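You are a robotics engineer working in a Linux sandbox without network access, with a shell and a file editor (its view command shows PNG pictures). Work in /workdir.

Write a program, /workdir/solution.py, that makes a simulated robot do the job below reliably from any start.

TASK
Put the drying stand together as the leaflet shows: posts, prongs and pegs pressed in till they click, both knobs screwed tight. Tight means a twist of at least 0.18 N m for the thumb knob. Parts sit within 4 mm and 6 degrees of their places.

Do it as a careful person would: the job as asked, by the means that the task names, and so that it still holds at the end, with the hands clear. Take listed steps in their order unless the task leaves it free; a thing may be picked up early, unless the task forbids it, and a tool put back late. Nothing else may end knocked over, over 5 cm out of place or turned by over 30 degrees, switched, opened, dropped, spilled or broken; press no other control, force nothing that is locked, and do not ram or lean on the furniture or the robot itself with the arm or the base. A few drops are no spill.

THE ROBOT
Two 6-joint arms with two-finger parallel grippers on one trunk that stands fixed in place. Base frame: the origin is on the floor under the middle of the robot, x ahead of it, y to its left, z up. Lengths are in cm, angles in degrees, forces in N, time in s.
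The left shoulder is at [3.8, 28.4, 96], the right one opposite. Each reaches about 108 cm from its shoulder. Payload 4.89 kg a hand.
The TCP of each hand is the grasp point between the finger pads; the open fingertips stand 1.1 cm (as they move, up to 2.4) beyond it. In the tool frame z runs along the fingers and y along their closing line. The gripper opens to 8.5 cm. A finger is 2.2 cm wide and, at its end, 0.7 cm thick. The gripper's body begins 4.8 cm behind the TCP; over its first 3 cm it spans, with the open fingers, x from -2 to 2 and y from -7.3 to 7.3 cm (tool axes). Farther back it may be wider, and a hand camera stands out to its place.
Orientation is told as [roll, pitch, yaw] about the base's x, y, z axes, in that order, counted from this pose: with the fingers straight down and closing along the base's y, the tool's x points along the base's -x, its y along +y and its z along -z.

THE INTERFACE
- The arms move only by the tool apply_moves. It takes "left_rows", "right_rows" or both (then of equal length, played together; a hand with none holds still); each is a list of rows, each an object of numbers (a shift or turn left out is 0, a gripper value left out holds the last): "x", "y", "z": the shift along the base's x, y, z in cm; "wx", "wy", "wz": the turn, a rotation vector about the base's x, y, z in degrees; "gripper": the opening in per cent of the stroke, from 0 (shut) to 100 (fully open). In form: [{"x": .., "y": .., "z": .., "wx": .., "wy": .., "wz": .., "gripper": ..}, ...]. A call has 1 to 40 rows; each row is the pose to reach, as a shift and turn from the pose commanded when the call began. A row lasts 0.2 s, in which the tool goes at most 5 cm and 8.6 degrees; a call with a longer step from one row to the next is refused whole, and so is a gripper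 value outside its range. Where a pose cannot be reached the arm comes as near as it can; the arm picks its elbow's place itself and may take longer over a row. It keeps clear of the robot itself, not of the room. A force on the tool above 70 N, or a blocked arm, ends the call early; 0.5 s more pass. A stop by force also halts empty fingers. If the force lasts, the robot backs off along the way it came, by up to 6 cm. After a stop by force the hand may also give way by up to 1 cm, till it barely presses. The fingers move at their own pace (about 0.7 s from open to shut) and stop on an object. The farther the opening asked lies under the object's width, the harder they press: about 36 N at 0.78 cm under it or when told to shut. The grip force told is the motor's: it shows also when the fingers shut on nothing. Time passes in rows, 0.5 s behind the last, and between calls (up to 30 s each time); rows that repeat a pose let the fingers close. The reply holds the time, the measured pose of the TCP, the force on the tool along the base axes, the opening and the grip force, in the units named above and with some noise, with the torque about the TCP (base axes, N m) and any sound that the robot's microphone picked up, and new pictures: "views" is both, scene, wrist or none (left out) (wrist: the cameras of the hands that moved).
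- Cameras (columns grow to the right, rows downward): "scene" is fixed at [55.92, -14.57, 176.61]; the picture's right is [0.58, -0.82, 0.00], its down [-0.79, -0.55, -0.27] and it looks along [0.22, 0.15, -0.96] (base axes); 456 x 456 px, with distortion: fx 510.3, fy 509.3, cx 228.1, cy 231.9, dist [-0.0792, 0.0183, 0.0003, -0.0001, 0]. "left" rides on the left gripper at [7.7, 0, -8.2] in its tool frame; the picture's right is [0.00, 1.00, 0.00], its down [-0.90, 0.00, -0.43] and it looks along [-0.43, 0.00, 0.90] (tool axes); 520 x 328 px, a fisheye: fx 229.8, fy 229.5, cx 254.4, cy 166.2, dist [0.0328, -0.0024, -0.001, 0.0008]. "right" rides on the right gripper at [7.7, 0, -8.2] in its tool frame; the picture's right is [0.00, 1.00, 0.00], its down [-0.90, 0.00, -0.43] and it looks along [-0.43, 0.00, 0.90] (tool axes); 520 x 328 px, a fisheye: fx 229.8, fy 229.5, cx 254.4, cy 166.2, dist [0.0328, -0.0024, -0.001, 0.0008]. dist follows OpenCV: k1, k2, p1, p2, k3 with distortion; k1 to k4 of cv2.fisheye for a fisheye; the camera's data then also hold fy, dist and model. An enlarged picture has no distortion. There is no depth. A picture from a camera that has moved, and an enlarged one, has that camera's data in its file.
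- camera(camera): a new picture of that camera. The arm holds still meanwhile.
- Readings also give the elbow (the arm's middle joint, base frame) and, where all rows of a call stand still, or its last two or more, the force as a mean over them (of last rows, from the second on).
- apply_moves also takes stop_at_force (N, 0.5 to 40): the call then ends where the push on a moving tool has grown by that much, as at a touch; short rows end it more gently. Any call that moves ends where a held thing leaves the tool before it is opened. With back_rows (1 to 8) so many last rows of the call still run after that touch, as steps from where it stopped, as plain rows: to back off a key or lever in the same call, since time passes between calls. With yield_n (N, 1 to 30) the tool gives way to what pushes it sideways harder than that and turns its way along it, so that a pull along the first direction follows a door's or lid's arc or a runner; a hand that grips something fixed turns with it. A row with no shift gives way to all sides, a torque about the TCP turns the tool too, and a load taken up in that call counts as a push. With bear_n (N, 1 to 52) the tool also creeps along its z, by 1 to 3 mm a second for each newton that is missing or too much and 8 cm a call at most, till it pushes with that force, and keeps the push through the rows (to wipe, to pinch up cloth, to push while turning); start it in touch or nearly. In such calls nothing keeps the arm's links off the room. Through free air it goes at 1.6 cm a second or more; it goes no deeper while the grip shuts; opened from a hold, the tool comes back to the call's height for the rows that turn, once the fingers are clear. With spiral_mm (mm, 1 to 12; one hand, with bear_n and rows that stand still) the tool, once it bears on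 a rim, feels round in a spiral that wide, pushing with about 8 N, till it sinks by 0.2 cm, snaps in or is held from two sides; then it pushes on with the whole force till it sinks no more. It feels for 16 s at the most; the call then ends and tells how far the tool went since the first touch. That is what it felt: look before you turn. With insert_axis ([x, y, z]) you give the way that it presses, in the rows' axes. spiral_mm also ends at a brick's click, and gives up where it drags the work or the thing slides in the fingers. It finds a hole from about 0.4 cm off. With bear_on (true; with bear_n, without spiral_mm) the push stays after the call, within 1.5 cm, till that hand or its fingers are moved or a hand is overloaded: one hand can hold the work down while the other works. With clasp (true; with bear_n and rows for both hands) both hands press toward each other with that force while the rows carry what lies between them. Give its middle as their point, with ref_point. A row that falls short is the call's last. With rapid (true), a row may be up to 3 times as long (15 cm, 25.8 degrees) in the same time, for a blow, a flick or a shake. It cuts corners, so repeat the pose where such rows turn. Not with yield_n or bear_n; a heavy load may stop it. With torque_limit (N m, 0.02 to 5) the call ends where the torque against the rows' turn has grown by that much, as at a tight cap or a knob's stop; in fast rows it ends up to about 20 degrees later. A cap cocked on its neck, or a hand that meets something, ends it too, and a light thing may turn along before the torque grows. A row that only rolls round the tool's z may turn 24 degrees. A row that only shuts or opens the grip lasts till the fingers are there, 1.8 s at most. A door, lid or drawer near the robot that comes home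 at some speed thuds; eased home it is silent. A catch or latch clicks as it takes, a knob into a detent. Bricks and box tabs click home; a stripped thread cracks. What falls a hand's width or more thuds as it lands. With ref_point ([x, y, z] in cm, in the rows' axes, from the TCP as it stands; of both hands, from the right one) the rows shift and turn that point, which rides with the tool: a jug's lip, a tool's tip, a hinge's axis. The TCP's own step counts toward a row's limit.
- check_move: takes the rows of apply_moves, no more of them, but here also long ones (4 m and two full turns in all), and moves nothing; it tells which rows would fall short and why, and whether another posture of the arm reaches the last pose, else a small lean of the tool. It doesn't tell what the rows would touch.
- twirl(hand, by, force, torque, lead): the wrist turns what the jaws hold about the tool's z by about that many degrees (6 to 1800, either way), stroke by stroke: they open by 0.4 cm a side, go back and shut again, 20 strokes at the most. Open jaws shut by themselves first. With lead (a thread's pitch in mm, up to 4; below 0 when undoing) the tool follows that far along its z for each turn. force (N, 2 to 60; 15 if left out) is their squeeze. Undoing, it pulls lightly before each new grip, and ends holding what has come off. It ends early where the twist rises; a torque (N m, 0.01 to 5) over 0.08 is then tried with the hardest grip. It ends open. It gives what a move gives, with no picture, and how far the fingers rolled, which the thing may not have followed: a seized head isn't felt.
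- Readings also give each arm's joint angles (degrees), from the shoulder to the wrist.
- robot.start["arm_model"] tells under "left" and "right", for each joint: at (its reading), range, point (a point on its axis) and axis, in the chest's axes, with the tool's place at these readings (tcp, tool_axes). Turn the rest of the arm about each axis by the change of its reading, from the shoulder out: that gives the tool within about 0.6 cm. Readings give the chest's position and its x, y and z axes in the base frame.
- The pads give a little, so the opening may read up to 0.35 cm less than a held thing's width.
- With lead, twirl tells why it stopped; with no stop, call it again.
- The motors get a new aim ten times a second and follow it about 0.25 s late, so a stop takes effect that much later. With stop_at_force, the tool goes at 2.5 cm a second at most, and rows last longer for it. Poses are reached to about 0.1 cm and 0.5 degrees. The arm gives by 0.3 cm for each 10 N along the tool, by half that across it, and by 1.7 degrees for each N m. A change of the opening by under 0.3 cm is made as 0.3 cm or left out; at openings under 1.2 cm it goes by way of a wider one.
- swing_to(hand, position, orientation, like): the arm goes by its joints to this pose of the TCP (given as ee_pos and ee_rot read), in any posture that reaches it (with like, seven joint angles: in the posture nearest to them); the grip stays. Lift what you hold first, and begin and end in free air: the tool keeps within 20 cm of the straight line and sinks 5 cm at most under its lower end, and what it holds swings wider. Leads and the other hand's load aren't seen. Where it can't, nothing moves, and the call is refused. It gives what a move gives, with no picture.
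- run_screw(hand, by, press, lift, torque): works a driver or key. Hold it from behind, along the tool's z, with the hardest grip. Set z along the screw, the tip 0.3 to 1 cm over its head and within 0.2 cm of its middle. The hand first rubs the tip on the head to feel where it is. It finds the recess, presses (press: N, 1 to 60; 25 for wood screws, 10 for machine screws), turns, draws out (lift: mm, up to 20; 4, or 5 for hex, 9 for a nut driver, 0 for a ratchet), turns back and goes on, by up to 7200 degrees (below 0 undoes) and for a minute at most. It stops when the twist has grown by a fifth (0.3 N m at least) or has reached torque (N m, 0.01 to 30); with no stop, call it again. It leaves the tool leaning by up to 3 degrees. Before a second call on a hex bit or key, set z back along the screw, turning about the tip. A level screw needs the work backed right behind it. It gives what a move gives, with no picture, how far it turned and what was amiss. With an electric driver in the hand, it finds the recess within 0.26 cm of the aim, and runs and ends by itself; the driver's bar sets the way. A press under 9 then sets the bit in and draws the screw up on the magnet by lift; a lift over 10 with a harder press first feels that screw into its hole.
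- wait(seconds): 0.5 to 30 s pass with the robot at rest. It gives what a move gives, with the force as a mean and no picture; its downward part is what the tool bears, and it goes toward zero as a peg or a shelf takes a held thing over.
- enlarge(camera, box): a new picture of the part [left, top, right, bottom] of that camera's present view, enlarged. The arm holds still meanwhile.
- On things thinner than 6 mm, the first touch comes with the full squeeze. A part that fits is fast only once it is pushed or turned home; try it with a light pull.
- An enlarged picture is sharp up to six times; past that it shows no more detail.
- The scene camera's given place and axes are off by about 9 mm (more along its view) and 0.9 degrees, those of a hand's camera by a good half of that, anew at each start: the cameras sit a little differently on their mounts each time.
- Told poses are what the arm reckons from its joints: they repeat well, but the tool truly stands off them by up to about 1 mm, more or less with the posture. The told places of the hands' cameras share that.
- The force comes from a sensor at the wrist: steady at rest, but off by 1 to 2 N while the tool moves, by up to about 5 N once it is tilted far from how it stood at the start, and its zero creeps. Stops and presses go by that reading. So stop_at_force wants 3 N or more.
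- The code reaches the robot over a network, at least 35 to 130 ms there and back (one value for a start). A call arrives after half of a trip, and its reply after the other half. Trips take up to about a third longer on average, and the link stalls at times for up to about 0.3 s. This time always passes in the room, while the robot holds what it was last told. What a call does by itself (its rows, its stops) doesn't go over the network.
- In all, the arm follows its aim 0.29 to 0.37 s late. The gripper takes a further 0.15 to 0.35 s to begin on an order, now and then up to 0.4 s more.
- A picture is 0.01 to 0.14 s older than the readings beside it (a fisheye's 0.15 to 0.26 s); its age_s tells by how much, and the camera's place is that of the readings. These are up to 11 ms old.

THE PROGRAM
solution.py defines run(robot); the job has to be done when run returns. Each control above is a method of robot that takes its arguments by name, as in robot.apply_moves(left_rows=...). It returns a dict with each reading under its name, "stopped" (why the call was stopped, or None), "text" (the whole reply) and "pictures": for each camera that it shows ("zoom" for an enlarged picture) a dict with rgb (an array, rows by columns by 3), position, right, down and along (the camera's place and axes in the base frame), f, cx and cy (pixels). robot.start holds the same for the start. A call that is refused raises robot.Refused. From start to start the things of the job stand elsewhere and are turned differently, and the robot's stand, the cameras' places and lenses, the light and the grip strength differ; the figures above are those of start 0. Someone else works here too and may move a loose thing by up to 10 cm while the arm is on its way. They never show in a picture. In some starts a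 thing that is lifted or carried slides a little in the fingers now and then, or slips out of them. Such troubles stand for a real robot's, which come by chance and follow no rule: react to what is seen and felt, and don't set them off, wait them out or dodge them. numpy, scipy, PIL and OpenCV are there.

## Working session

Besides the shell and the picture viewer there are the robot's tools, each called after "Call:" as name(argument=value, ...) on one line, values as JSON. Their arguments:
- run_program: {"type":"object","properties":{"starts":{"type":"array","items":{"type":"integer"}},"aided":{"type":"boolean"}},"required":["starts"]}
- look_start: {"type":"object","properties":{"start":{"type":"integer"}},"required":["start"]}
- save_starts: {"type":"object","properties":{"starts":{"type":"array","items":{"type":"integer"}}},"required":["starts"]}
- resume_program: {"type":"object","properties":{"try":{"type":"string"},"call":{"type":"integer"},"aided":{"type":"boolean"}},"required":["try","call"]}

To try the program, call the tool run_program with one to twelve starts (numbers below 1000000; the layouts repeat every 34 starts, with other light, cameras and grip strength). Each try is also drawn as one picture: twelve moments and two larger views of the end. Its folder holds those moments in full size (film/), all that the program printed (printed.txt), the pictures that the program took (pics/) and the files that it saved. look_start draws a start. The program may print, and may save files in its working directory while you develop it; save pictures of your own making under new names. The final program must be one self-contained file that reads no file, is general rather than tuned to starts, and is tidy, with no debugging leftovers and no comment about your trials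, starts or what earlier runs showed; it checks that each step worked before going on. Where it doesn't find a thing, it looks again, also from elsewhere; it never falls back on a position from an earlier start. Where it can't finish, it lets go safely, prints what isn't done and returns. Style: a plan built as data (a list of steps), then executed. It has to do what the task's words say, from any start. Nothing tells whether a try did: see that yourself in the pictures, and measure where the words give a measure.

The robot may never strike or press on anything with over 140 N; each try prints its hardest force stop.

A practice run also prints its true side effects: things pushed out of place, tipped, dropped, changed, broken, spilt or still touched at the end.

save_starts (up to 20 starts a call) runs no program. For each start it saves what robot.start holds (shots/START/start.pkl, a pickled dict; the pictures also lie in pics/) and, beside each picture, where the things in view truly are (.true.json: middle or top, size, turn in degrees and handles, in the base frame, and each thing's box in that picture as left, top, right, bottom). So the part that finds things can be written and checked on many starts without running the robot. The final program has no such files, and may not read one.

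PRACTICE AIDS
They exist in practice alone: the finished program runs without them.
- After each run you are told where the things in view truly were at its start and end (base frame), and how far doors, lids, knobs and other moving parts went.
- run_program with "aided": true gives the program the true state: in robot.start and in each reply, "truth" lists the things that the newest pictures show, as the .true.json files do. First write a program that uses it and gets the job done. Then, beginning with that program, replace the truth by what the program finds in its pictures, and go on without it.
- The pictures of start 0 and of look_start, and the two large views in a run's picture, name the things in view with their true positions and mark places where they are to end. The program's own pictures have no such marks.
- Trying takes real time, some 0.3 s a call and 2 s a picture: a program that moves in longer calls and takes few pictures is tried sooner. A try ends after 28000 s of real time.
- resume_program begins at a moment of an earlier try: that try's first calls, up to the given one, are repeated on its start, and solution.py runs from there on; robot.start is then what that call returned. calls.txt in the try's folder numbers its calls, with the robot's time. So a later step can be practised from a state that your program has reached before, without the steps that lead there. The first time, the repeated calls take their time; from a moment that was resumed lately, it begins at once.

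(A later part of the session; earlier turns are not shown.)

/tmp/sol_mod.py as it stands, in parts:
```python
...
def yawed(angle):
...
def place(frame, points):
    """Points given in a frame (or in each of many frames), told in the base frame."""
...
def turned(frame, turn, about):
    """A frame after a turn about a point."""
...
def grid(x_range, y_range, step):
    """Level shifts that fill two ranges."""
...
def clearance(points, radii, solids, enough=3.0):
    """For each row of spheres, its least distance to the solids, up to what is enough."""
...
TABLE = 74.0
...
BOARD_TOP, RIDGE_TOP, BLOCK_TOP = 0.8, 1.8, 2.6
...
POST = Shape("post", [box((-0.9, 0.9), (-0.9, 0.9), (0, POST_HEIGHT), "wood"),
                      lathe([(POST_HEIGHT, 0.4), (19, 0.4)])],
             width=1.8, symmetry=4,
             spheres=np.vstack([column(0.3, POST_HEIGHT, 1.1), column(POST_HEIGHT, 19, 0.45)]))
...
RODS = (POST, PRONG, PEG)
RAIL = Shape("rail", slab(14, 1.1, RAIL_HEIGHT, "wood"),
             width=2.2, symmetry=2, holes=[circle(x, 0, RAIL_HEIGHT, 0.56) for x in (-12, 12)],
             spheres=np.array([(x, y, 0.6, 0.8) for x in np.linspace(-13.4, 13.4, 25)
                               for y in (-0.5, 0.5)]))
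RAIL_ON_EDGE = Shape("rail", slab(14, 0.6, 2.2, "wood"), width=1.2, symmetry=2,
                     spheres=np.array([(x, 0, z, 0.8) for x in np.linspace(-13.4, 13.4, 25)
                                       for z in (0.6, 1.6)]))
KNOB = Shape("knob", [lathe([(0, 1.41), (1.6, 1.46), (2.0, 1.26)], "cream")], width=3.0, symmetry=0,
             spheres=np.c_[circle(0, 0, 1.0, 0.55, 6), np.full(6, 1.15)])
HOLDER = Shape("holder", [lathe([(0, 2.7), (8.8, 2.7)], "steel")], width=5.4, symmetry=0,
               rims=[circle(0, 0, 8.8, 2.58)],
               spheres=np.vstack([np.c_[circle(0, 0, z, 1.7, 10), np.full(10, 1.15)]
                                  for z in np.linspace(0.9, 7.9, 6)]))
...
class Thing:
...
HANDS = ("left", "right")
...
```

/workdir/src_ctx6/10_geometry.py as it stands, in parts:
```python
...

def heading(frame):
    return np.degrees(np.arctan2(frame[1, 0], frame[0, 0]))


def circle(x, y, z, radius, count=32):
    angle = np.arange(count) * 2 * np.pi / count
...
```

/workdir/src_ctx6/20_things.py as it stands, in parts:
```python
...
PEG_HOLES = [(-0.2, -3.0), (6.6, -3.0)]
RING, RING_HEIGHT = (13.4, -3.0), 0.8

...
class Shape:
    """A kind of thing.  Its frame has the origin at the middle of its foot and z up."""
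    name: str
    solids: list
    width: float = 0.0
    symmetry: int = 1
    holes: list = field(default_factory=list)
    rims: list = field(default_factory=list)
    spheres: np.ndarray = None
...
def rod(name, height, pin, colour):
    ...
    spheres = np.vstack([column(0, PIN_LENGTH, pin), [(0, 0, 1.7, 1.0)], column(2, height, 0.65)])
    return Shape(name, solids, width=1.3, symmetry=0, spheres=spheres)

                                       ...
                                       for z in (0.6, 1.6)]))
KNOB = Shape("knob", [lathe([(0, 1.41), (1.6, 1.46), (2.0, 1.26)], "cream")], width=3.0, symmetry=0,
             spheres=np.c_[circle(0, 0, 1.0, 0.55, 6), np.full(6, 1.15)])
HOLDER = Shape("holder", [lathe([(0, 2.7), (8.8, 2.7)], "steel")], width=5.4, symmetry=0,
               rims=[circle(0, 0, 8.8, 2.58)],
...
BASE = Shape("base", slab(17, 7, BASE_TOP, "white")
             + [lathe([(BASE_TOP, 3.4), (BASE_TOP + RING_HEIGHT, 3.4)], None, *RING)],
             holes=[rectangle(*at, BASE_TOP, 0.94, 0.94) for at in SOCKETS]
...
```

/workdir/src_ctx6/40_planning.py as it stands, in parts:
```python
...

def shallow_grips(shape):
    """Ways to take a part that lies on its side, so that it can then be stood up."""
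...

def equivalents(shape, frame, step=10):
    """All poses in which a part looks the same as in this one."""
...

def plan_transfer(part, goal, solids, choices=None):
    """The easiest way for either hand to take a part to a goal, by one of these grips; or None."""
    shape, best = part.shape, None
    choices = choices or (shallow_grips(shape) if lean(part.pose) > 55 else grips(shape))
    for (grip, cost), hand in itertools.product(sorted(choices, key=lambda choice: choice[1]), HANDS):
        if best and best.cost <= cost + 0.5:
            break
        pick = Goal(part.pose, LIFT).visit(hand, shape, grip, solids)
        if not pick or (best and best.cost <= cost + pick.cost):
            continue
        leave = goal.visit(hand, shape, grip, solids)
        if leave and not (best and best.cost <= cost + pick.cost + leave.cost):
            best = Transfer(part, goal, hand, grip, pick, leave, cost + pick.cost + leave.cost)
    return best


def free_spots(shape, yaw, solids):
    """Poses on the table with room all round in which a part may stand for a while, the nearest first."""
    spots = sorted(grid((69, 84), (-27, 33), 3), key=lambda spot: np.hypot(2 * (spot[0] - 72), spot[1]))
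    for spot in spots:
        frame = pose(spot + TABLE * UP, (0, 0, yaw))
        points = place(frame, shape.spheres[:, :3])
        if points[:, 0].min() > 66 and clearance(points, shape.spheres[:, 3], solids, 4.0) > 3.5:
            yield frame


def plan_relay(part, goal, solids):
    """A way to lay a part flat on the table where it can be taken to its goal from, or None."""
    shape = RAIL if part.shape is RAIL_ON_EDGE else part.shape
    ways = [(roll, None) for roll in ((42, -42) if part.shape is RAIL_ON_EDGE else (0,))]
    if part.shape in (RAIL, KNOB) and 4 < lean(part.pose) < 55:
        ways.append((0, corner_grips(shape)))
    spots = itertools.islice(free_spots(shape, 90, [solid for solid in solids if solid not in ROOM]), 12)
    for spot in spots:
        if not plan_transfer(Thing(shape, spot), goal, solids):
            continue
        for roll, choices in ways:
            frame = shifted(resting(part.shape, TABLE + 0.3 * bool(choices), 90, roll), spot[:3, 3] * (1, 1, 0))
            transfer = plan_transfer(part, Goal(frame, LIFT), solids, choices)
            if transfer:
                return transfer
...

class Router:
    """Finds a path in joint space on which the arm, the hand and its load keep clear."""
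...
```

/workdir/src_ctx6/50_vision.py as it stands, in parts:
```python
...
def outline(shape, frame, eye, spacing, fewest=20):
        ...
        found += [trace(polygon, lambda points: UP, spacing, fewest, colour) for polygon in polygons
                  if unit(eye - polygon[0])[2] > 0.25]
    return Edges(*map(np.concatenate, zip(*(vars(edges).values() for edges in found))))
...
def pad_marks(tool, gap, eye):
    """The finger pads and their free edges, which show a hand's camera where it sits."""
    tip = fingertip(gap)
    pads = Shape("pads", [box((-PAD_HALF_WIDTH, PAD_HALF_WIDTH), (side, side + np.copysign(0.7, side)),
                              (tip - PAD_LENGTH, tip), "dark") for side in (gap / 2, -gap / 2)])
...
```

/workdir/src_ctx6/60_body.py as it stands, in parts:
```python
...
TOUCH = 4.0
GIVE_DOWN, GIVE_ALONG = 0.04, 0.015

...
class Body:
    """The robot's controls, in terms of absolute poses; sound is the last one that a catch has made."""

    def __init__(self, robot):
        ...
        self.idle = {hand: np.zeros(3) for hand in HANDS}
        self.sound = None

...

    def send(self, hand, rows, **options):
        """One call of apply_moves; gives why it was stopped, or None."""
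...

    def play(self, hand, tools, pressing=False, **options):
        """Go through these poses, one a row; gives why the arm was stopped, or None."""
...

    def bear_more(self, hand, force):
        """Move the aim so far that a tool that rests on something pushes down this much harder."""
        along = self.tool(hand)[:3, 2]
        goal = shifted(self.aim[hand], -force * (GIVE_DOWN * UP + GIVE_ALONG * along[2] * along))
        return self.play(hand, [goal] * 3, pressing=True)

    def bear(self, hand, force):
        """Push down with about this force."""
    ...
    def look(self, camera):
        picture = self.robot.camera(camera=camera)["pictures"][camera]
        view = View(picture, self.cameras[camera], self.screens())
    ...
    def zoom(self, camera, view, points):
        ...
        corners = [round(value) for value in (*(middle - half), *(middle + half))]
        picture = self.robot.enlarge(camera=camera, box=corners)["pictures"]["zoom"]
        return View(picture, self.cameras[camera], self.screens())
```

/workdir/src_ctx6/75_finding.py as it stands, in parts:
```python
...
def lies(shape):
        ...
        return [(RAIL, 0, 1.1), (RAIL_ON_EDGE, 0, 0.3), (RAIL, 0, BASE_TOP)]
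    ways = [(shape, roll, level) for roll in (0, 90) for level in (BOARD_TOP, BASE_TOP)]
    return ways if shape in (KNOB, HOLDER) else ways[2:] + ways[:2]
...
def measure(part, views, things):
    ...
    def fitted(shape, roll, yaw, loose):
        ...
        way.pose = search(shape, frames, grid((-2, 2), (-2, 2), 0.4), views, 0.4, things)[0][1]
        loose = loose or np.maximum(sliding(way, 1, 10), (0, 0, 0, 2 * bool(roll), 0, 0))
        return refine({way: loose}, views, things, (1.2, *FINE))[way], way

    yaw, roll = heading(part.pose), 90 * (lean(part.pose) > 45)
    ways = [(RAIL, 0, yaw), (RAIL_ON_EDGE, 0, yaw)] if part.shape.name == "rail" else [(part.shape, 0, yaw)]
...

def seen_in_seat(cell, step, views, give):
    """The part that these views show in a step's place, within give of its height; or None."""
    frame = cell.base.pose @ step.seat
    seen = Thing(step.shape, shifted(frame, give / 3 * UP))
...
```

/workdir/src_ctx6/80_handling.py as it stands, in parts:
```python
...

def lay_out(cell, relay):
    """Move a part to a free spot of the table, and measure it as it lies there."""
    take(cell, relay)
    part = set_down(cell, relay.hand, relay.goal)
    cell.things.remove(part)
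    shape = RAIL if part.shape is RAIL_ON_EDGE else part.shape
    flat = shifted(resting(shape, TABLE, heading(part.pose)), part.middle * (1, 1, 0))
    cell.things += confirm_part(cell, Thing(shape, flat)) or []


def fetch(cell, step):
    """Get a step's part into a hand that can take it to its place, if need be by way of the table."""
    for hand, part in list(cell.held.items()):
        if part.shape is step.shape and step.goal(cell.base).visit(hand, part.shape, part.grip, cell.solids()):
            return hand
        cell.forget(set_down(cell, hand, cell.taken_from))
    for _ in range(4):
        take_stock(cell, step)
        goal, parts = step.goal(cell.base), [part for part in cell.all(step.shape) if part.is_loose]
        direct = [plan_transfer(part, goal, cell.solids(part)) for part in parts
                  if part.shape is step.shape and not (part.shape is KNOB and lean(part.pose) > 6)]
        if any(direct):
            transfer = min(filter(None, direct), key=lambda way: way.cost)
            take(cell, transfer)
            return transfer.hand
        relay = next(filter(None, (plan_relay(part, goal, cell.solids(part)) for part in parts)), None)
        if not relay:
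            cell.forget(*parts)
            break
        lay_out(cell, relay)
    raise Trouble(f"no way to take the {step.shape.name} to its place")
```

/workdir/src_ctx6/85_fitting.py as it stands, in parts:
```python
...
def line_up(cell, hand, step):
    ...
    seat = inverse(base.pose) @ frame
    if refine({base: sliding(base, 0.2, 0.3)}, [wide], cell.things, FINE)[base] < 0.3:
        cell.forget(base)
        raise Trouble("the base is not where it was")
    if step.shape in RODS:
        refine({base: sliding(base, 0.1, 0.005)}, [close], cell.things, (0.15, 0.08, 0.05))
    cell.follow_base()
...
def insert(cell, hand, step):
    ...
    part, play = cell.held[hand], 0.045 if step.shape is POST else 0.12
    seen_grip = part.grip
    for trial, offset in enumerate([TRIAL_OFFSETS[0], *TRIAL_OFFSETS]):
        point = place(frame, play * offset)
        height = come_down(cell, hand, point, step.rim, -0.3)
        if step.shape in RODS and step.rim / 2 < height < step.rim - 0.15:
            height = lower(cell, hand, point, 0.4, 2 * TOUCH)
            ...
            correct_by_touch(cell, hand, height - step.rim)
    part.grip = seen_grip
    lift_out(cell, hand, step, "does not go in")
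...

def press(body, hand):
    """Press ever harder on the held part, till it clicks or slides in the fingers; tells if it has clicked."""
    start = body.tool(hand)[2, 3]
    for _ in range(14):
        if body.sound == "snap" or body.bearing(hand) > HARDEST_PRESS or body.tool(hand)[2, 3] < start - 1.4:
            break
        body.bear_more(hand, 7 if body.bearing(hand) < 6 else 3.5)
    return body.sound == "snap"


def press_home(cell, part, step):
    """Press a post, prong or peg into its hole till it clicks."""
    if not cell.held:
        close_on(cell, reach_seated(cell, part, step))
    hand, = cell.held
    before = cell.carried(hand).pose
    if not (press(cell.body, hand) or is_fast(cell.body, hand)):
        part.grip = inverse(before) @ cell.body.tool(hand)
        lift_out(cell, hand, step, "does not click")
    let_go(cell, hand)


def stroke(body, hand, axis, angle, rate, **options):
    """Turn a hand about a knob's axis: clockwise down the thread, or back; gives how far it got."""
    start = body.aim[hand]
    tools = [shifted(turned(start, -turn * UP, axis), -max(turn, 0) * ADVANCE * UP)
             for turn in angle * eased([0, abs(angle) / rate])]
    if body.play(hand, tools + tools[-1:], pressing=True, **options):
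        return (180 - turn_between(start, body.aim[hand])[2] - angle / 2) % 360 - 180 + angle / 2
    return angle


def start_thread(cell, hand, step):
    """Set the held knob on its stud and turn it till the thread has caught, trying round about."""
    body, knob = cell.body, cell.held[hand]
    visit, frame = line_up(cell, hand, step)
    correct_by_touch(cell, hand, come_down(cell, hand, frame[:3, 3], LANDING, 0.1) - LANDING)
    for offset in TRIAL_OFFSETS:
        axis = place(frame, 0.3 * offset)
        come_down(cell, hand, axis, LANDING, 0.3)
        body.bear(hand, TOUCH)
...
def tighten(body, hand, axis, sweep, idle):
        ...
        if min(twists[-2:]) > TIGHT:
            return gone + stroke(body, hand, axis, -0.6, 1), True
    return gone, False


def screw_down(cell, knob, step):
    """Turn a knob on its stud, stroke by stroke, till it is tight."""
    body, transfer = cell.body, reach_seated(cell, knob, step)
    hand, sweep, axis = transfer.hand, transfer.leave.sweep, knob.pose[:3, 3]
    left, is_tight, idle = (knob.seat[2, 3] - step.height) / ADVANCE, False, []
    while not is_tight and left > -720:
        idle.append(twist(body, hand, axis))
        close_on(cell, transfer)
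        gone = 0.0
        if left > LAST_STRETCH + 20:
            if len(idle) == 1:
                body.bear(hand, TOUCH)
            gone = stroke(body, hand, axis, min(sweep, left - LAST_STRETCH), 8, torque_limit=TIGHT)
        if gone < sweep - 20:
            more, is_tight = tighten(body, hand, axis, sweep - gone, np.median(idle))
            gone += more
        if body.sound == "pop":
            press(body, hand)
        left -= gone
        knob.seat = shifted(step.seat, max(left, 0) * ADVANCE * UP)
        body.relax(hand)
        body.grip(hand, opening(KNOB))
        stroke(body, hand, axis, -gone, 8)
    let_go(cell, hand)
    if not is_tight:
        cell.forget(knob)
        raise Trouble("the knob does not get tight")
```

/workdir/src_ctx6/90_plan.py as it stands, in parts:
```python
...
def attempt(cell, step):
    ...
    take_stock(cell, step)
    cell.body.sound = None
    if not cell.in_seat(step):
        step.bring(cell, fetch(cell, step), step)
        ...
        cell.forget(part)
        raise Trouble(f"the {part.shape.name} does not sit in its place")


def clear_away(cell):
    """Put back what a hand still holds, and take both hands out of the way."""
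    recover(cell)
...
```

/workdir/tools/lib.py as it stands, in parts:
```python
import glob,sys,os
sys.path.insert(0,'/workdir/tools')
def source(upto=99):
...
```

View /workdir/pics/sheet.png

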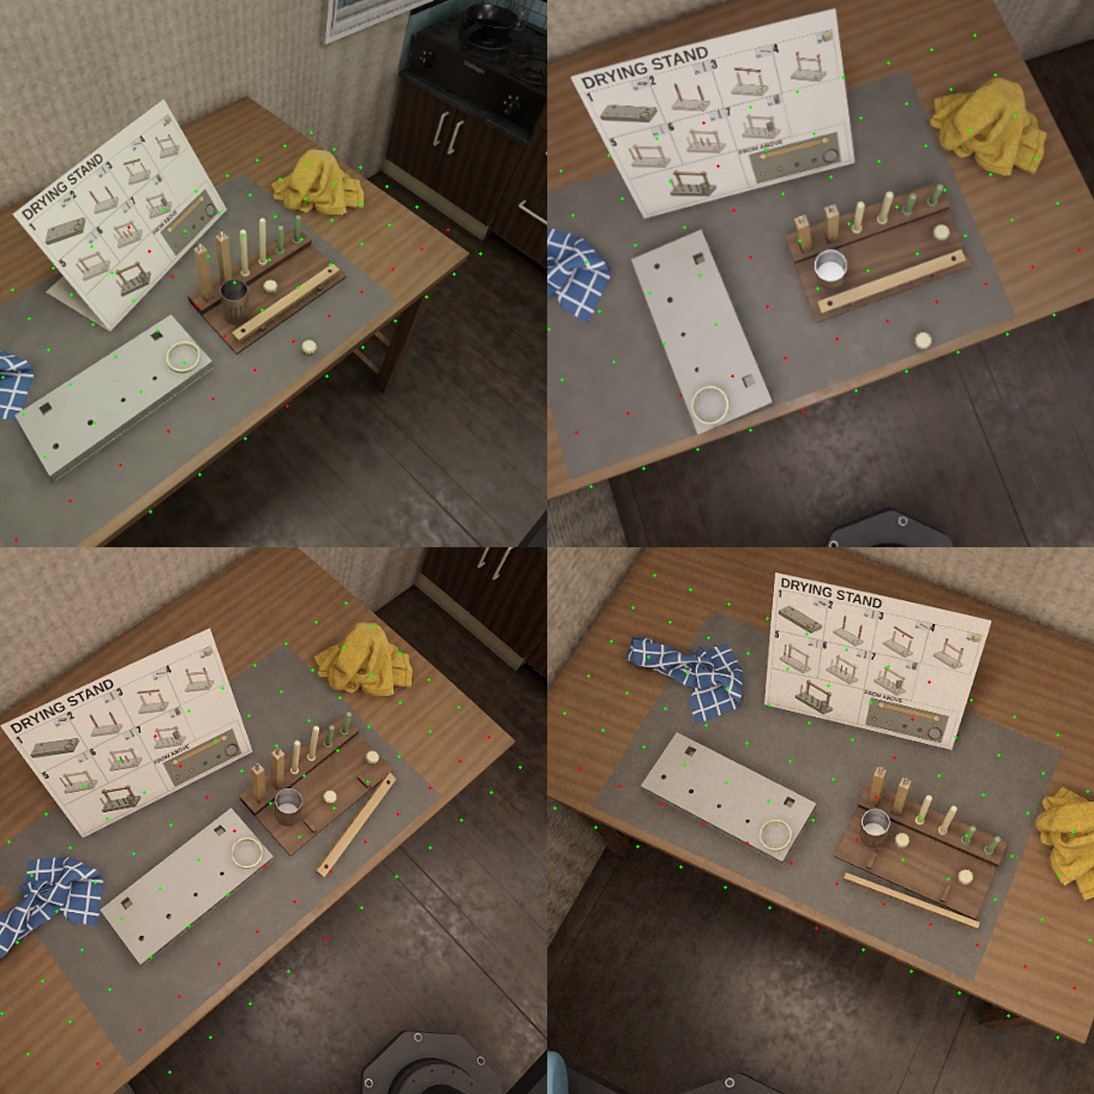

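```bash
cd /workdir; cat > /tmp/e1.py <<'E'
import sys; sys.path.insert(0,'/workdir/tools'); from ed import *
# ---- things
sub('20_things.py','RING, RING_HEIGHT = (13.4, -3.0), 0.8','RING, RING_HEIGHT = (13.2, -3.0), 0.8')
sub('20_things.py','[lathe([(BASE_TOP, 3.4), (BASE_TOP + RING_HEIGHT, 3.4)], None, *RING)]','[lathe([(BASE_TOP, 3.2), (BASE_TOP + RING_HEIGHT, 3.2)], "cream", *RING)]')
sub('20_things.py','''    """A kind of thing.  Its frame has the origin at the middle of its foot and z up."""
''','''    """A kind of thing.  Its frame has the origin at the middle of its foot and z up.

    width is what the fingers span, and lying how far it leans when it rests on its side.
    """
''')
sub('20_things.py','''    symmetry: int = 1
''','''    symmetry: int = 1
    lying: float = 90.0
''')
sub('20_things.py','''    return Shape(name, solids, width=1.3, symmetry=0, spheres=spheres)''','''    slope = np.degrees(0.3 / (height - 2.2))
    return Shape(name, solids, width=1.3, symmetry=0, lying=90 + slope, spheres=spheres)''')
sub('20_things.py','''width=3.0, symmetry=0,
             spheres''','''width=3.0, symmetry=0,
             holes=[circle(0, 0, 0, 0.45)],
             spheres''')
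sub('10_geometry.py','''def heading(frame):
''','''def heading(frame):
    """How far a frame is turned about the vertical; one that lies counts as rolled about its x."""
    if 45 < lean(frame) < 135:
        return np.degrees(np.arctan2(frame[0, 2], -frame[1, 2]))
''')
# ---- vision
sub('50_vision.py','''                  if unit(eye - polygon[0])[2] > 0.25]''','''                  if unit(eye - polygon[0])[2] * (1 if polygon[0, 2] else -1) > 0.25]''')
sub('50_vision.py','''    tip = fingertip(gap)
    pads''','''    tip = fingertip(gap) - 0.3
    pads''')
# ---- body
sub('60_body.py','GIVE_DOWN, GIVE_ALONG = 0.04, 0.015','GIVE_DOWN, GIVE_ASIDE = 0.052, 0.03')
sub('60_body.py','''in terms of absolute poses; sound is the last one that a catch has made."""''','''in terms of absolute poses; heard holds the sounds that catches have made."""''')
sub('60_body.py','self.sound = None','self.heard = set()')
between('60_body.py','    def send(self','    def play(','''    def listen(self, reply):
        self.heard.update(re.findall("snap|pop", str(reply.get("heard"))))
        return reply

    def send(self, hand, rows, **options):
        """One call of apply_moves; gives why it was stopped, or None."""
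        self.readings = self.listen(self.robot.apply_moves(**{hand + "_rows": rows}, **options))
        return self.readings["stopped"]

''')
between('60_body.py','    def bear_more(','    def bear(','''    def bear_more(self, hand, force):
        """Move the aim so that a tool that rests on something pushes down this much harder, and straight."""
        aside = np.clip(self.force(hand) - self.idle[hand], -4, 4) * (1, 1, 0)
        goal = shifted(self.aim[hand], GIVE_ASIDE * aside - GIVE_DOWN * force * UP)
        return self.play(hand, [goal] * 3, pressing=True)

''')
sub('60_body.py','self.robot.camera(camera=camera)["pictures"]','self.listen(self.robot.camera(camera=camera))["pictures"]')
sub('60_body.py','self.robot.enlarge(camera=camera, box=corners)["pictures"]','self.listen(self.robot.enlarge(camera=camera, box=corners))["pictures"]')
E
python /tmp/e1.py; cat > tools/t30.py <<'E'
from st import *
S=load(); globals().update({k:v for k,v in vars(S).items() if not k.startswith('__')})
# base shares with the ring coloured, per colour, at each line_up
import copy
for s in (2,3,4,6,9,10,12,13):
    run='021_start%d'%s
    L=open('/workdir/runs/%s/log.txt'%run).read().split('\n')
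    b,V=views(S,'/workdir/runs/'+run); ST=states('/workdir/runs/'+run); out=[]
    for n in [int(l.split()[0]) for l in L if ' lined ' in l]:
        st=[x for x in ST if x['n']<=n][-1]; W=things_of(S,st)
        for k,(m,g) in st['cams'].items(): b.cameras[k].mount=m.copy()
        h,i=next(iter(st['held'].items())); p=W[i]; base=[t for t in W if t.shape is BASE][0]
        wide,close=[v for v in V if v.index<=st['n']][-2:]
        p.pose=wide.tools[h]@inverse(p.grip); P=base.pose.copy()
        BASE.solids[2].colour=None; a=refine({base:sliding(base,.2,.3)},[wide],W,FINE)[base]; A=base.pose; base.pose=P
        BASE.solids[2].colour='cream'; c=refine({base:sliding(base,.2,.3)},[wide],W,FINE)[base]
        out.append('%s %.2f>%.2f(%.2f)'%(p.shape.name[:2],a,c,length((A-base.pose)[:3,3])))
    print(s,' '.join(out))
E
python tools/t30.py
```

```text
2 po 0.79>0.78(0.01) po 0.81>0.72(0.00) ra 0.91>0.82(0.00) kn 0.85>0.89(0.01) kn 0.88>0.88(0.00) pr 0.86>0.77(0.00) pr 0.62>0.56(0.10) pe 0.76>0.72(0.09) pe 0.83>0.77(0.01) ho 0.76>0.62(0.06)
3 po 0.89>0.88(0.01) po 0.64>0.61(0.12) ra 0.88>0.73(0.01) ra 0.87>0.79(0.01) kn 0.89>0.76(0.01) kn 0.94>0.70(0.00) pr 0.73>0.62(0.01) pr 0.79>0.69(0.03) pe 0.77>0.69(0.07) pe 0.65>0.74(0.06) ho 0.90>0.85(0.02) ho 0.91>0.85(0.02)
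4 po 0.84>0.83(0.01) po 0.91>0.83(0.00) po 0.89>0.84(0.00) ra 0.88>0.89(0.01) kn 0.91>0.92(0.00) kn 0.89>0.86(0.00) pr 0.87>0.87(0.00) pr 0.82>0.82(0.00) pe 0.81>0.64(0.02) pe 0.80>0.78(0.00) ho 0.74>0.77(0.01)
6 po 0.73>0.75(0.03) po 0.82>0.69(0.00) ra 0.85>0.79(0.01) kn 0.84>0.88(0.00) kn 0.90>0.90(0.00) pr 0.81>0.81(0.00) pr 0.82>0.78(0.01) pe 0.60>0.60(0.13) pe 0.72>0.72(0.01) ho 0.80>0.82(0.07)
9 po 0.85>0.82(0.03) po 0.76>0.68(0.02) ra 0.92>0.61(0.00) kn 0.87>0.80(0.01) kn 0.87>0.78(0.00) pr 0.82>0.74(0.02) pr 0.74>0.72(0.06) pe 0.89>0.77(0.01) pe 0.93>0.82(0.00) ho 0.71>0.77(0.04)
10 po 0.76>0.76(0.00) po 0.80>0.80(0.00) ra 0.73>0.67(0.00) ra 0.84>0.75(0.01) kn 0.88>0.88(0.01) kn 0.85>0.85(0.00) pr 0.65>0.65(0.00) pr 0.81>0.81(0.00) pe 0.54>0.54(0.08) pe 0.60>0.67(0.05) ho 0.82>0.83(0.06)
12 po 0.77>0.76(0.03) po 0.70>0.56(0.01) ra 0.82>0.82(0.01) kn 0.82>0.77(0.00) kn 0.67>0.67(0.00) pr 0.33>0.32(0.01) pr 0.66>0.56(0.00) pr 0.72>0.72(0.07) pe 0.70>0.65(0.08) pe 0.76>0.82(0.02) pe 0.82>0.84(0.02) pe 0.82>0.82(0.01) ho 0.74>0.76(0.04)
13 po 0.84>0.79(0.01) po 0.76>0.64(0.01) ra 0.81>0.82(0.01) kn 0.86>0.82(0.02) kn 0.81>0.73(0.01) pr 0.72>0.72(0.00) pr 0.61>0.50(0.03) pe 0.83>0.73(0.02) pe 0.84>0.73(0.01) pe 0.92>0.86(0.00) pe 0.93>0.86(0.00) pe 0.91>0.86(0.00) ho 0.84>0.85(0.03) ho 0.76>0.79(0.04)
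```

```bash
cd /workdir; cat > /tmp/e2.py <<'E'
import sys; sys.path.insert(0,'/workdir/tools'); from ed import *
# ---- planning
between('40_planning.py','def shallow_grips(','def equivalents(','''def shallow_grips(shape, tilts):
    """Ways to take a part that lies on its side, with the fingertips just clear of the ground."""
    depth, tip = min(shape.width / 2 - 0.22, 1.3), fingertip(shape.width)
    for (rank, share), tilt in itertools.product(enumerate((0.78, 0.62, 0.46, 0.3)), tilts):
        across = np.sign(tilt) * (depth - PAD_HALF_WIDTH * abs(np.cos(np.radians(tilt))))
        yield (tool_pose((across, 0, share * shape.height), 0, tilt) @ pose((0, 0, -tip)),
               abs(abs(tilt) - np.median(np.abs(tilts))) / 20 + 0.5 * rank ** 2 / 3)


def onward_grips(part):
    """Ways to take a part as it lies, with which it can be held upright."""
    if lean(part.pose) < 55:
        return list(grips(part.shape))
    return list(shallow_grips(part.shape, (46, 54, 62, 70)))


def relay_grips(part):
    """Ways to take a part as it lies, only to put it down again."""
    shape, slant = part.shape, lean(part.pose)
    middle = shape.height / 2 * UP
    if slant > 135:
        return [(turned(grip, (180, 0, 0), middle), cost) for grip, cost in grips(shape)]
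    ways = list(grips(shape)) if slant < 55 else []
    if shape in (RAIL, KNOB) and slant > 4:
        ways += [(turned(grip, (roll, 0, 0), middle), cost + abs(roll) / 15)
                 for grip, cost in ways for roll in (13, -13, 26, -26) if cost < 1.6]
    if shape.name != "rail" and slant > 20:
        ways += shallow_grips(shape, [side * tilt for side in (1, -1) for tilt in range(46, 135, 11)])
    return ways


def pushes(shape):
    """Ways to set the shut fingers on the top of a part, by their lowest edge."""
    return [(tool_pose(shape.height * UP, 0, tilt) @ pose((-np.clip(tilt / 15, -1, 1), 0, -fingertip(0))),
             abs(tilt) / 15) for tilt in TILTS]


''')
between('40_planning.py','def plan_transfer(','class Router','''def plan_transfer(part, goal, solids, choices=None):
    """The easiest way for either hand to take a part to a goal, by one of these grips; or None."""
    shape, best = part.shape, None
    choices = sorted(choices or onward_grips(part), key=lambda choice: choice[1])
    for (grip, cost), hand in itertools.product(choices, HANDS):
        if best and best.cost <= cost + 0.5:
            break
        pick = Goal(part.pose, LIFT).visit(hand, shape, grip, solids)
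        if not pick or (best and best.cost <= cost + pick.cost):
            continue
        leave = goal.visit(hand, shape, grip, solids)
        if leave and not (best and best.cost <= cost + pick.cost + leave.cost):
            best = Transfer(part, goal, hand, grip, pick, leave, cost + pick.cost + leave.cost)
    return best


def free_spots(shape, roll, solids):
    """Poses on the table, with room all round, in which a part may rest for a while; the nearest first."""
    spots = sorted(grid((68, 86), (-36, 48), 3), key=lambda spot: np.hypot(3 * (spot[0] - 71), spot[1]))
    frames = [resting(shape, TABLE, yaw, roll) for yaw in (range(0, 360, 30) if roll else [90])]
    for spot, frame in itertools.product(spots, frames):
        points = place(frame, shape.spheres[:, :3]) + spot
        if points[:, 0].min() > 66 and clearance(points, shape.spheres[:, 3], solids) > 2.9:
            yield shifted(frame, spot)


def plan_relay(part, goal, solids):
    """A way to put a part down on the table so that it lies better for its goal, or None.

    A rail on its edge and a knob on its side may be let go leaning, from where they tip flat.
    """
    shape = RAIL if part.shape is RAIL_ON_EDGE else part.shape
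    choices = [(grip, cost) for grip, cost in relay_grips(part)
               if any(Goal(part.pose, LIFT).visit(hand, part.shape, grip, solids) for hand in HANDS)]
    rolls = [0] * (shape not in RODS) + [shape.lying] * (shape is not RAIL and lean(part.pose) > 20)
    things = [solid for solid in solids if solid not in ROOM]
    for roll in rolls if choices else []:
        tips = (42, -42) if part.shape is RAIL_ON_EDGE else (0, 24) if shape is KNOB else (0,)
        for spot in itertools.islice(free_spots(shape, roll, things), 150 if roll else 20):
            rest = Thing(shape, spot)
            ground = rest.middle * (1, 1, 0)
            onward = Goal(pose(ground + TABLE * UP), LIFT) if roll and shape is KNOB else goal
            for tip in tips if plan_transfer(rest, onward, solids) else []:
                frame = shifted(resting(part.shape, TABLE + 0.3, heading(spot), roll + tip), ground)
                turns = (0, 90, 180, 270) if tip and shape is KNOB and not roll else (0,)
                for turn in turns:
                    transfer = plan_transfer(part, Goal(turned(frame, turn * UP, ground), LIFT), solids, choices)
                    if transfer:
                        return transfer
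    return None


''')
# ---- finding
sub('75_finding.py','ways = [(shape, roll, level) for roll in (0, 90) for level in (BOARD_TOP, BASE_TOP)]','ways = [(shape, roll, level) for roll in (0, shape.lying) for level in (BOARD_TOP, BASE_TOP)]')
sub('75_finding.py','''        loose = loose or np.maximum(sliding(way, 1, 10), (0, 0, 0, 2 * bool(roll), 0, 0))
        return refine({way: loose}, views''','''        return refine({way: loose or sliding(way, 1, 10)}, views''')
sub('75_finding.py','yaw, roll = heading(part.pose), 90 * (lean(part.pose) > 45)','yaw, roll = heading(part.pose), part.shape.lying * (lean(part.pose) > 45)')
sub('75_finding.py','''def seen_in_seat(cell, step, views, give):
    """The part that these views show in a step's place, within give of its height; or None."""
''','''def track_base(cell, views):
    """Measure the base anew, which the work may have pushed a little; tells whether it is seen."""
    base, before = cell.base, cell.base.pose
    stayed = refine({base: sliding(base, 0.2, 0.3)}, views, cell.things, FINE)[base], base.pose
    frames = [before @ yawed(turn) for turn in range(-6, 7, 2)]
    others = [thing for thing in cell.things if thing is not base]
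    base.pose = search(BASE, frames, grid((-1.8, 1.8), (-1.8, 1.8), 0.3), views, 0.3, others)[0][1]
    moved = refine({base: sliding(base, 0.5, 2)}, views, cell.things, FINE)[base] - 0.1, base.pose
    share, base.pose = max(stayed, moved, key=lambda way: way[0])
    if share < 0.3:
        base.pose = before
    cell.follow_base()
    return share >= 0.3


def seen_in_seat(cell, step, views, give):
    """The part that these views show in a step's place, within give of its height; or None."""
    track_base(cell, views)
''')
# ---- handling
between('80_handling.py','def lay_out(',None,'''def lay_out(cell, relay):
    """Move a part to a free spot of the table, and measure it as it lies there."""
    take(cell, relay)
    part = set_down(cell, relay.hand, relay.goal)
    cell.things.remove(part)
    shape = RAIL if part.shape is RAIL_ON_EDGE else part.shape
    rest = resting(shape, TABLE, heading(part.pose), shape.lying * (lean(part.pose) > 55))
    cell.things += confirm_part(cell, Thing(shape, shifted(rest, part.middle * (1, 1, 0)))) or []


def fetch(cell, step):
    """Get a step's part into a hand that can take it to its place, if need be by way of the table.

    A part that has fallen over goes first, as it may be in the way.
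    """
    for hand, part in list(cell.held.items()):
        if part.shape is step.shape and step.goal(cell.base).visit(hand, part.shape, part.grip, cell.solids()):
            return hand
        cell.forget(set_down(cell, hand, cell.taken_from))
    for _ in range(4):
        take_stock(cell, step)
        goal, parts = step.goal(cell.base), [part for part in cell.all(step.shape) if part.is_loose]
        for some in ([part for part in parts if lean(part.pose) > 20], parts):
            direct = [plan_transfer(part, goal, cell.solids(part)) for part in some
                      if part.shape is step.shape and not (part.shape is KNOB and lean(part.pose) > 6)]
            if any(direct):
                transfer = min(filter(None, direct), key=lambda way: way.cost)
                take(cell, transfer)
                return transfer.hand
            relay = next(filter(None, (plan_relay(part, goal, cell.solids(part)) for part in some)), None)
            if relay:
                lay_out(cell, relay)
                break
        else:
            cell.forget(*parts)
            break
    raise Trouble(f"no way to take the {step.shape.name} to its place")

''')
# ---- fitting
sub('85_fitting.py','''    if refine({base: sliding(base, 0.2, 0.3)}, [wide], cell.things, FINE)[base] < 0.3:
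''','''    if not track_base(cell, [wide]):
''')
sub('85_fitting.py','''    if step.shape in RODS:
        refine({base''','''    if step.shape in (*RODS, HOLDER):
        refine({base''')
sub('85_fitting.py','''    seen_grip = part.grip
''','''    seen_grip, inside = part.grip, min(step.rim - 0.45, 1.1)
''')
between('85_fitting.py','        if step.shape in RODS and step.rim / 2','    part.grip = seen_grip','''        if step.shape is not RAIL and inside < height < step.rim - 0.15:
            height = lower(cell, hand, point, inside - 0.5, 2 * TOUCH)
        if height < inside:
            part.seat = step.seat
            return
        if trial == 0 and step.shape is not RAIL and abs(height - step.rim) < 0.3:
            correct_by_touch(cell, hand, height - step.rim)
''')
between('85_fitting.py','def press(body','def stroke(','''def press(body, hand):
    """Press ever harder, till a catch clicks or the hand sinks; tells whether it has clicked."""
    start = body.tool(hand)[2, 3]
    for _ in range(16):
        if "snap" in body.heard or body.bearing(hand) > HARDEST_PRESS or body.tool(hand)[2, 3] < start - 1.4:
            break
        body.bear_more(hand, 7 if body.bearing(hand) < 6 else 3.5)
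    return "snap" in body.heard


def push_on(cell, part):
    """Push on the top of a part in its seat with the shut fingers, till it clicks or is firmly home."""
    body = cell.body
    transfer = plan_transfer(part, Goal(part.pose, LIFT), cell.solids(part), pushes(part.shape))
    if not transfer:
        raise Trouble(f"no way to push on the {part.shape.name}")
    hand, above = transfer.hand, shifted(transfer.leave.tool, LIFT * UP)
    body.grip(hand, 0)
    cell.travel(hand, above)
    expected = part.middle
    track_base(cell, [body.look(hand)])
    body.shift(hand, part.middle - expected - 1.8 * UP, step=0.5, stop_at_force=TOUCH)
    body.tare(hand)
    body.heard.discard("snap")
    is_home = body.shift(hand, -2.2 * UP, step=0.13, stop_at_force=TOUCH) and (
        press(body, hand) or body.bearing(hand) > HARDEST_PRESS)
    body.relax(hand)
    body.line(hand, above, step=0.5, stop_at_force=15)
    if not is_home:
        raise Trouble(f"the fingers have slid off the {part.shape.name}")


def press_home(cell, part, step):
    """Press a post, prong or peg into its hole till it clicks: in the fingers, or else on its top."""
    for hand in list(cell.held):
        press(cell.body, hand)
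        let_go(cell, hand)
    cell.follow_base()
    if "snap" not in cell.body.heard:
        push_on(cell, part)


def press_again(cell):
    """Push on every post, prong and peg once more; on a post by way of its knob, if it has one."""
    fitted = [part for part in cell.things if part.seat is not None and part.shape in (*RODS, KNOB)]
    for part in fitted:
        if not any(length((other.seat - part.seat)[:2, 3]) < 1 and other.seat[2, 3] > part.seat[2, 3]
                   for other in fitted):
            push_on(cell, part)


''')
sub('85_fitting.py','''            return gone + stroke(body, hand, axis, -0.6, 1), True
''','''            body.pause(hand)
            body.pause(hand)
            return gone, True
''')
between('85_fitting.py','def screw_down(',None,'''def screw_down(cell, knob, step):
    """Turn a knob on its stud, stroke by stroke, till it is tight."""
    body, transfer = cell.body, reach_seated(cell, knob, step)
    hand, sweep, axis = transfer.hand, transfer.leave.sweep, knob.pose[:3, 3]
    start = shifted(body.aim[hand], -knob.seat[2, 3] * UP)
    left, is_tight, idle = (knob.seat[2, 3] - step.height) / ADVANCE, False, []
    while not is_tight and left > -720:
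        idle.append(twist(body, hand, axis))
        close_on(cell, transfer)
        gone = 0.0
        if left > LAST_STRETCH + 20:
            if len(idle) == 1:
                body.bear(hand, TOUCH)
            gone = stroke(body, hand, axis, min(sweep, left - LAST_STRETCH), 8, torque_limit=TIGHT)
        if gone < sweep - 20:
            more, is_tight = tighten(body, hand, axis, sweep - gone, np.median(idle))
            gone += more
        left -= gone
        knob.seat = shifted(step.seat, max(left, 0) * ADVANCE * UP)
        body.relax(hand)
        body.grip(hand, opening(KNOB))
        stroke(body, hand, axis, -gone, 8)
        body.play(hand, [shifted(start, (knob.seat[2, 3] + lift) * UP) for lift in (0.3, 0, 0)])
    let_go(cell, hand)
    if not is_tight:
        cell.forget(knob)
        raise Trouble("the knob does not get tight")

''')
sub('90_plan.py','    cell.body.sound = None\n','    cell.body.heard.discard("snap")\n')
E
python /tmp/e2.py; grep -n "sound\|corner_grips\|GIVE_ALONG" src/*.py
```

```text
src/60_body.py:32:    """The robot's controls, in terms of absolute poses; heard holds the sounds that catches have made."""
```

```bash
cd /workdir; cat > /tmp/e3.py <<'E'
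import sys; sys.path.insert(0,'/workdir/tools'); from ed import *
between('40_planning.py','def pushes(','def equivalents(','')
sub('40_planning.py','''def free_spots(''','''def plan_push(point, solids):
    """The easiest way to bring the lowest edge of the shut fingers to a point, as (hand, tool); or None."""
    ways = []
    for tilt, hand in itertools.product(TILTS, HANDS):
        edge = pose((-np.clip(tilt / 15, -1, 1), 0, -fingertip(0)))
        tools = np.array([tool_pose(point, azimuth, tilt) @ edge for azimuth in range(0, 360, 15)])
        joints = solve(hand, tools)
        costs = crowding(arm_clearance(hand, joints, hand_spheres(0), solids) - 0.5) + strain(joints)
        ways += [(cost + abs(tilt) / 15, hand, tool) for cost, tool in zip(costs, tools) if cost < np.inf]
    return min(ways, key=lambda way: way[0])[1:] if ways else None


def free_spots(''')
between('85_fitting.py','def push_on(','def press_home(','''def push_on(cell, part):
    """Push on the top of a part in its seat with the shut fingers, till it clicks or is firmly home."""
    body, expected = cell.body, part.middle
    way = plan_push(place(part.pose, (part.shape.height + 2.2) * UP), cell.solids())
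    if not way:
        raise Trouble(f"no way to push on the {part.shape.name}")
    hand, above = way
    body.grip(hand, 0)
    cell.travel(hand, above)
    track_base(cell, [body.look(hand)])
    body.shift(hand, part.middle - expected - 0.8 * UP, step=0.4, stop_at_force=TOUCH)
    body.tare(hand)
    body.heard.discard("snap")
    has_touched = body.shift(hand, -2.2 * UP, step=0.13, stop_at_force=TOUCH)
    is_home = has_touched and (press(body, hand) or body.bearing(hand) > HARDEST_PRESS)
    body.relax(hand)
    body.line(hand, above, step=0.5, stop_at_force=15)
    if not is_home:
        raise Trouble(f"the fingers have slid off the {part.shape.name}")


''')
sub('85_fitting.py','''        body.play(hand, [shifted(start, (knob.seat[2, 3] + lift) * UP) for lift in (0.3, 0, 0)])
''','''        body.line(hand, shifted(start, knob.seat[2, 3] * UP))
''')
sub('60_body.py','''        self.readings = self.listen(self.robot.apply_moves(**{hand + "_rows": rows}, **options))
''','''        try:
            self.readings = self.listen(self.robot.apply_moves(**{hand + "_rows": rows}, **options))
        except self.robot.Refused as refusal:
            raise Trouble(str(refusal)) from refusal
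''')
sub('90_plan.py','''        raise Trouble(f"the {part.shape.name} does not sit in its place")
''','''        raise Trouble(f"the {part.shape.name} does not sit in its place")
    if "pop" in cell.body.heard:
        press_again(cell)
        cell.body.heard.discard("pop")
''')
E
python /tmp/e3.py; cat tools/layouts.py; ls shots
```

```text
import json,pickle,glob,numpy as np
def truth(s):
    T={}
    out=[]
    for cam in('scene','left','right'):
        for t in json.load(open(f'/workdir/shots/{s}/pics/000_{cam}.true.json'))['things']:
            k=(t['name'],tuple(t['centre']))
            if k not in T: T[k]=1; out.append(t)
    return out
def start(s): return pickle.load(open(f'/workdir/shots/{s}/start.pkl','rb'))
if __name__=='__main__':
    for s in range(24):
        T=truth(s); st=start(s)
        f=lambda n:' '.join('(%.1f,%.1f,%.1f y%d%s)'%(*t['centre'],t['yaw'],' t%d'%t['tilt'] if t['tilt'] else '') for t in T if n in t['name'])
        print(s,'B',f('base'),'R',f('rail'),'H',f('holder'),'K',f('knob'),'P',f('post')[:22], len(T), 'cam',np.round(st['pictures']['scene']['position']))
0
1
10
11
12
13
14
15
16
17
18
19
2
20
21
22
23
3
4
5
6
7
8
9
```

Call:
save_starts(starts=[68,69,70,71,72,73,74,75,76,77,78,79,80,81,82,83,84,85,86,87])

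```text
shots/68: start.pkl, pics/000_scene.true.json, pics/000_right.true.json, pics/000_left.true.json
shots/69: start.pkl, pics/000_scene.true.json, pics/000_right.true.json, pics/000_left.true.json
shots/70: start.pkl, pics/000_scene.true.json, pics/000_right.true.json, pics/000_left.true.json
shots/71: start.pkl, pics/000_scene.true.json, pics/000_right.true.json, pics/000_left.true.json
shots/72: start.pkl, pics/000_scene.true.json, pics/000_right.true.json, pics/000_left.true.json
shots/73: start.pkl, pics/000_scene.true.json, pics/000_right.true.json, pics/000_left.true.json
shots/74: start.pkl, pics/000_scene.true.json, pics/000_right.true.json, pics/000_left.true.json
shots/75: start.pkl, pics/000_scene.true.json, pics/000_right.true.json, pics/000_left.true.json
shots/76: start.pkl, pics/000_scene.true.json, pics/000_right.true.json, pics/000_left.true.json
shots/77: start.pkl, pics/000_scene.true.json, pics/000_right.true.json, pics/000_left.true.json
shots/78: start.pkl, pics/000_scene.true.json, pics/000_right.true.json, pics/000_left.true.json
shots/79: start.pkl, pics/000_scene.true.json, pics/000_right.true.json, pics/000_left.true.json
shots/80: start.pkl, pics/000_scene.true.json, pics/000_right.true.json, pics/000_left.true.json
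shots/81: start.pkl, pics/000_scene.true.json, pics/000_right.true.json, pics/000_left.true.json
shots/82: start.pkl, pics/000_scene.true.json, pics/000_right.true.json, pics/000_left.true.json
shots/83: start.pkl, pics/000_scene.true.json, pics/000_right.true.json, pics/000_left.true.json
shots/84: start.pkl, pics/000_scene.true.json, pics/000_right.true.json, pics/000_left.true.json
shots/85: start.pkl, pics/000_scene.true.json, pics/000_right.true.json, pics/000_left.true.json
shots/86: start.pkl, pics/000_scene.true.json, pics/000_right.true.json, pics/000_left.true.json
shots/87: start.pkl, pics/000_scene.true.json, pics/000_right.true.json, pics/000_left.true.json
```

```bash
cd /workdir; cat > tools/t31.py <<'E'
# cache of scene views with things (from truth or state) for the holder/knob hunt bench
from st import *
from layouts import truth,start
import pickle
S=load(); globals().update({k:v for k,v in vars(S).items() if not k.startswith('__')})
sh={'base':'BASE','rail':'RAIL','holder':'HOLDER','post':'POST','knob':'KNOB','prong':'PRONG','peg':'PEG'}
def world(T):
    W=[]
    for t in T:
        for k,v in sh.items():
            if t['name'].endswith(k):
                v=globals()[v]; c=t['centre']; z=t['foot_top_z'][0]
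                if t['tilt']>60: v=RAIL_ON_EDGE
                elif t['tilt']: z=max(z,75 if v is RAIL else 74.8)
                W.append(Thing(v,pose((c[0],c[1],z),(0,0,t['yaw']))))
    p=max((t for t in W if t.shape is POST),key=lambda t:t.pose[1,3])
    W.append(Thing(BOARD,pose((p.pose[0,3]-5.2,p.pose[1,3]-12.5,74),(0,0,-90))))
    return W
out=[]
def add(tag,pic,screens,T):
    cam=Camera(); v=View(pic,cam,screens); W=world(T)
    fixed=[t for t in W if t.shape in (BASE,BOARD,*RODS)]
    q=refine(dict.fromkeys(fixed,FIXED),[v],W,(3,2,1.2,.7,.4,.2),[cam])
    out.append((tag,pic,screens,cam.mount,[(next(k for k,x in vars(S).items() if x is t.shape),t.pose) for t in W]))
    print(tag,'%.2f'%np.mean(list(q.values())),end='; ',flush=True)
for s in list(range(24))+list(range(68,88)):
    st=start(s); b=Body(type('R',(),{'start':st})); add('s%d'%s,st['pictures']['scene'],b.screens(),truth(s))
for d in sorted(glob.glob('/workdir/runs/02[01]_*')+glob.glob('/workdir/runs/016_*')):
    s=int(d.split('start')[1]); R=records(d); b=Body(type('R',(),{'start':R[0][2]}))
    for n,k,r in R[1:]:
        if 'left_ee_pos' in r: b.readings=r
        if 'scene' in r['pictures']: add('r%d'%s,r['pictures']['scene'],b.screens(),truth(s%34)); break
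pickle.dump(out,open('/workdir/pics/scenes.pkl','wb'))
E
python tools/t31.py
cat > tools/t32.py <<'E'
from st import *
S=load(); globals().update({k:v for k,v in vars(S).items() if not k.startswith('__')})
shape=globals()[sys.argv[1]]; ims=[]; bad=0; N=0
for tag,pic,screens,mount,W in pickle.load(open('/workdir/pics/scenes.pkl','rb')):
    v=View(pic,Camera(mount),screens); W=[Thing(globals()[n],p) for n,p in W]
    H=[t for t in W if t.shape is shape]; K=[t for t in W if t.shape not in (shape,KNOB)]
    if not H or not v.shows(place(H[0].pose,circle(0,0,shape.height,shape.width/2)),[]).all(): continue
    C=hunt(shape,0,BOARD_TOP,v,K); N+=1
    d=[min(length((c.middle-h.middle)[:2]) for h in H) for c in C]
    q=refine({H[0]:np.maximum(sliding(H[0],1,3),.5)},[v],K,(.6,.3,.15,.12))[H[0]]
    ok=d and d[0]<1.5
    print(tag+':%s%.2f'%('' if ok else '**%s**'%np.round(d,1),q),end=' ',flush=True)
    if not ok:
        bad+=1; u=v.pixels(H[0].middle).astype(int); ims.append(cv2.resize(pic['rgb'][max(u[1]-40,0):u[1]+40,max(u[0]-40,0):u[0]+40],(320,320),interpolation=cv2.INTER_CUBIC))
print('\nbad',bad,'of',N)
if ims: sheet(ims,4,'/workdir/pics/sheet.png',1)
E
python tools/t32.py HOLDER
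```

```text
s0 0.91; s1 0.92; s2 0.89; s3 0.89; s4 0.84; s5 0.89; s6 0.86; s7 0.84; s8 0.88; s9 0.85; s10 0.88; s11 0.90; s12 0.83; s13 0.84; s14 0.83; s15 0.90; s16 0.88; s17 0.90; s18 0.89; s19 0.87; s20 0.89; s21 0.89; s22 0.91; s23 0.90; s68 0.88; s69 0.88; s70 0.89; s71 0.89; s72 0.85; s73 0.89; s74 0.84; s75 0.92; s76 0.90; s77 0.87; s78 0.74; s79 0.86; s80 0.88; s81 0.92; s82 0.89; s83 0.89; s84 0.90; s85 0.88; s86 0.84; s87 0.85; r35 0.86; r38 0.87; r42 0.89; r44 0.84; r47 0.86; r51 0.90; r0 0.90; r10 0.86; r17 0.88; r8 0.85; r1 0.90; r10 0.87; r12 0.82; r13 0.86; r15 0.90; r2 0.89; r3 0.91; r4 0.85; r5 0.88; r6 0.84; r7 0.84; r9 0.84; s0:0.67 s1:**[14.4]**0.74 s2:0.73 s3:0.69 s4:0.61 s5:0.68 s6:0.78 s7:0.63 s8:0.73 s9:0.61 s10:0.80 s11:0.81 s12:0.76 s13:0.70 s14:0.68 s15:0.69 s16:0.71 s17:0.73 s18:0.75 s19:**[7.7 8.3]**0.64 s20:0.74 s21:0.67 s22:0.72 s23:**[14.1]**0.68 s68:0.69 s69:0.73 s70:0.81 s71:0.69 s72:0.70 s73:0.76 s74:0.66 s75:0.76 s76:0.70 s77:0.71 s78:**[]**0.74 s79:0.68 s80:0.70 s82:**[10.5 13.2  8. ]**0.67 s83:0.84 s84:0.77 s85:0.67 s86:0.79 s87:0.84 r35:0.80 r38:0.76 r42:0.74 r44:0.73 r47:0.68 r51:0.74 r0:0.69 r10:0.78 r17:0.66 r8:0.72 r1:**[13.8]**0.75 r10:0.78 r12:0.79 r13:0.71 r15:0.70 r2:0.73 r3:0.67 r4:0.63 r5:0.67 r6:0.76 r7:0.62 r9:0.62 
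bad 6 of 65
```

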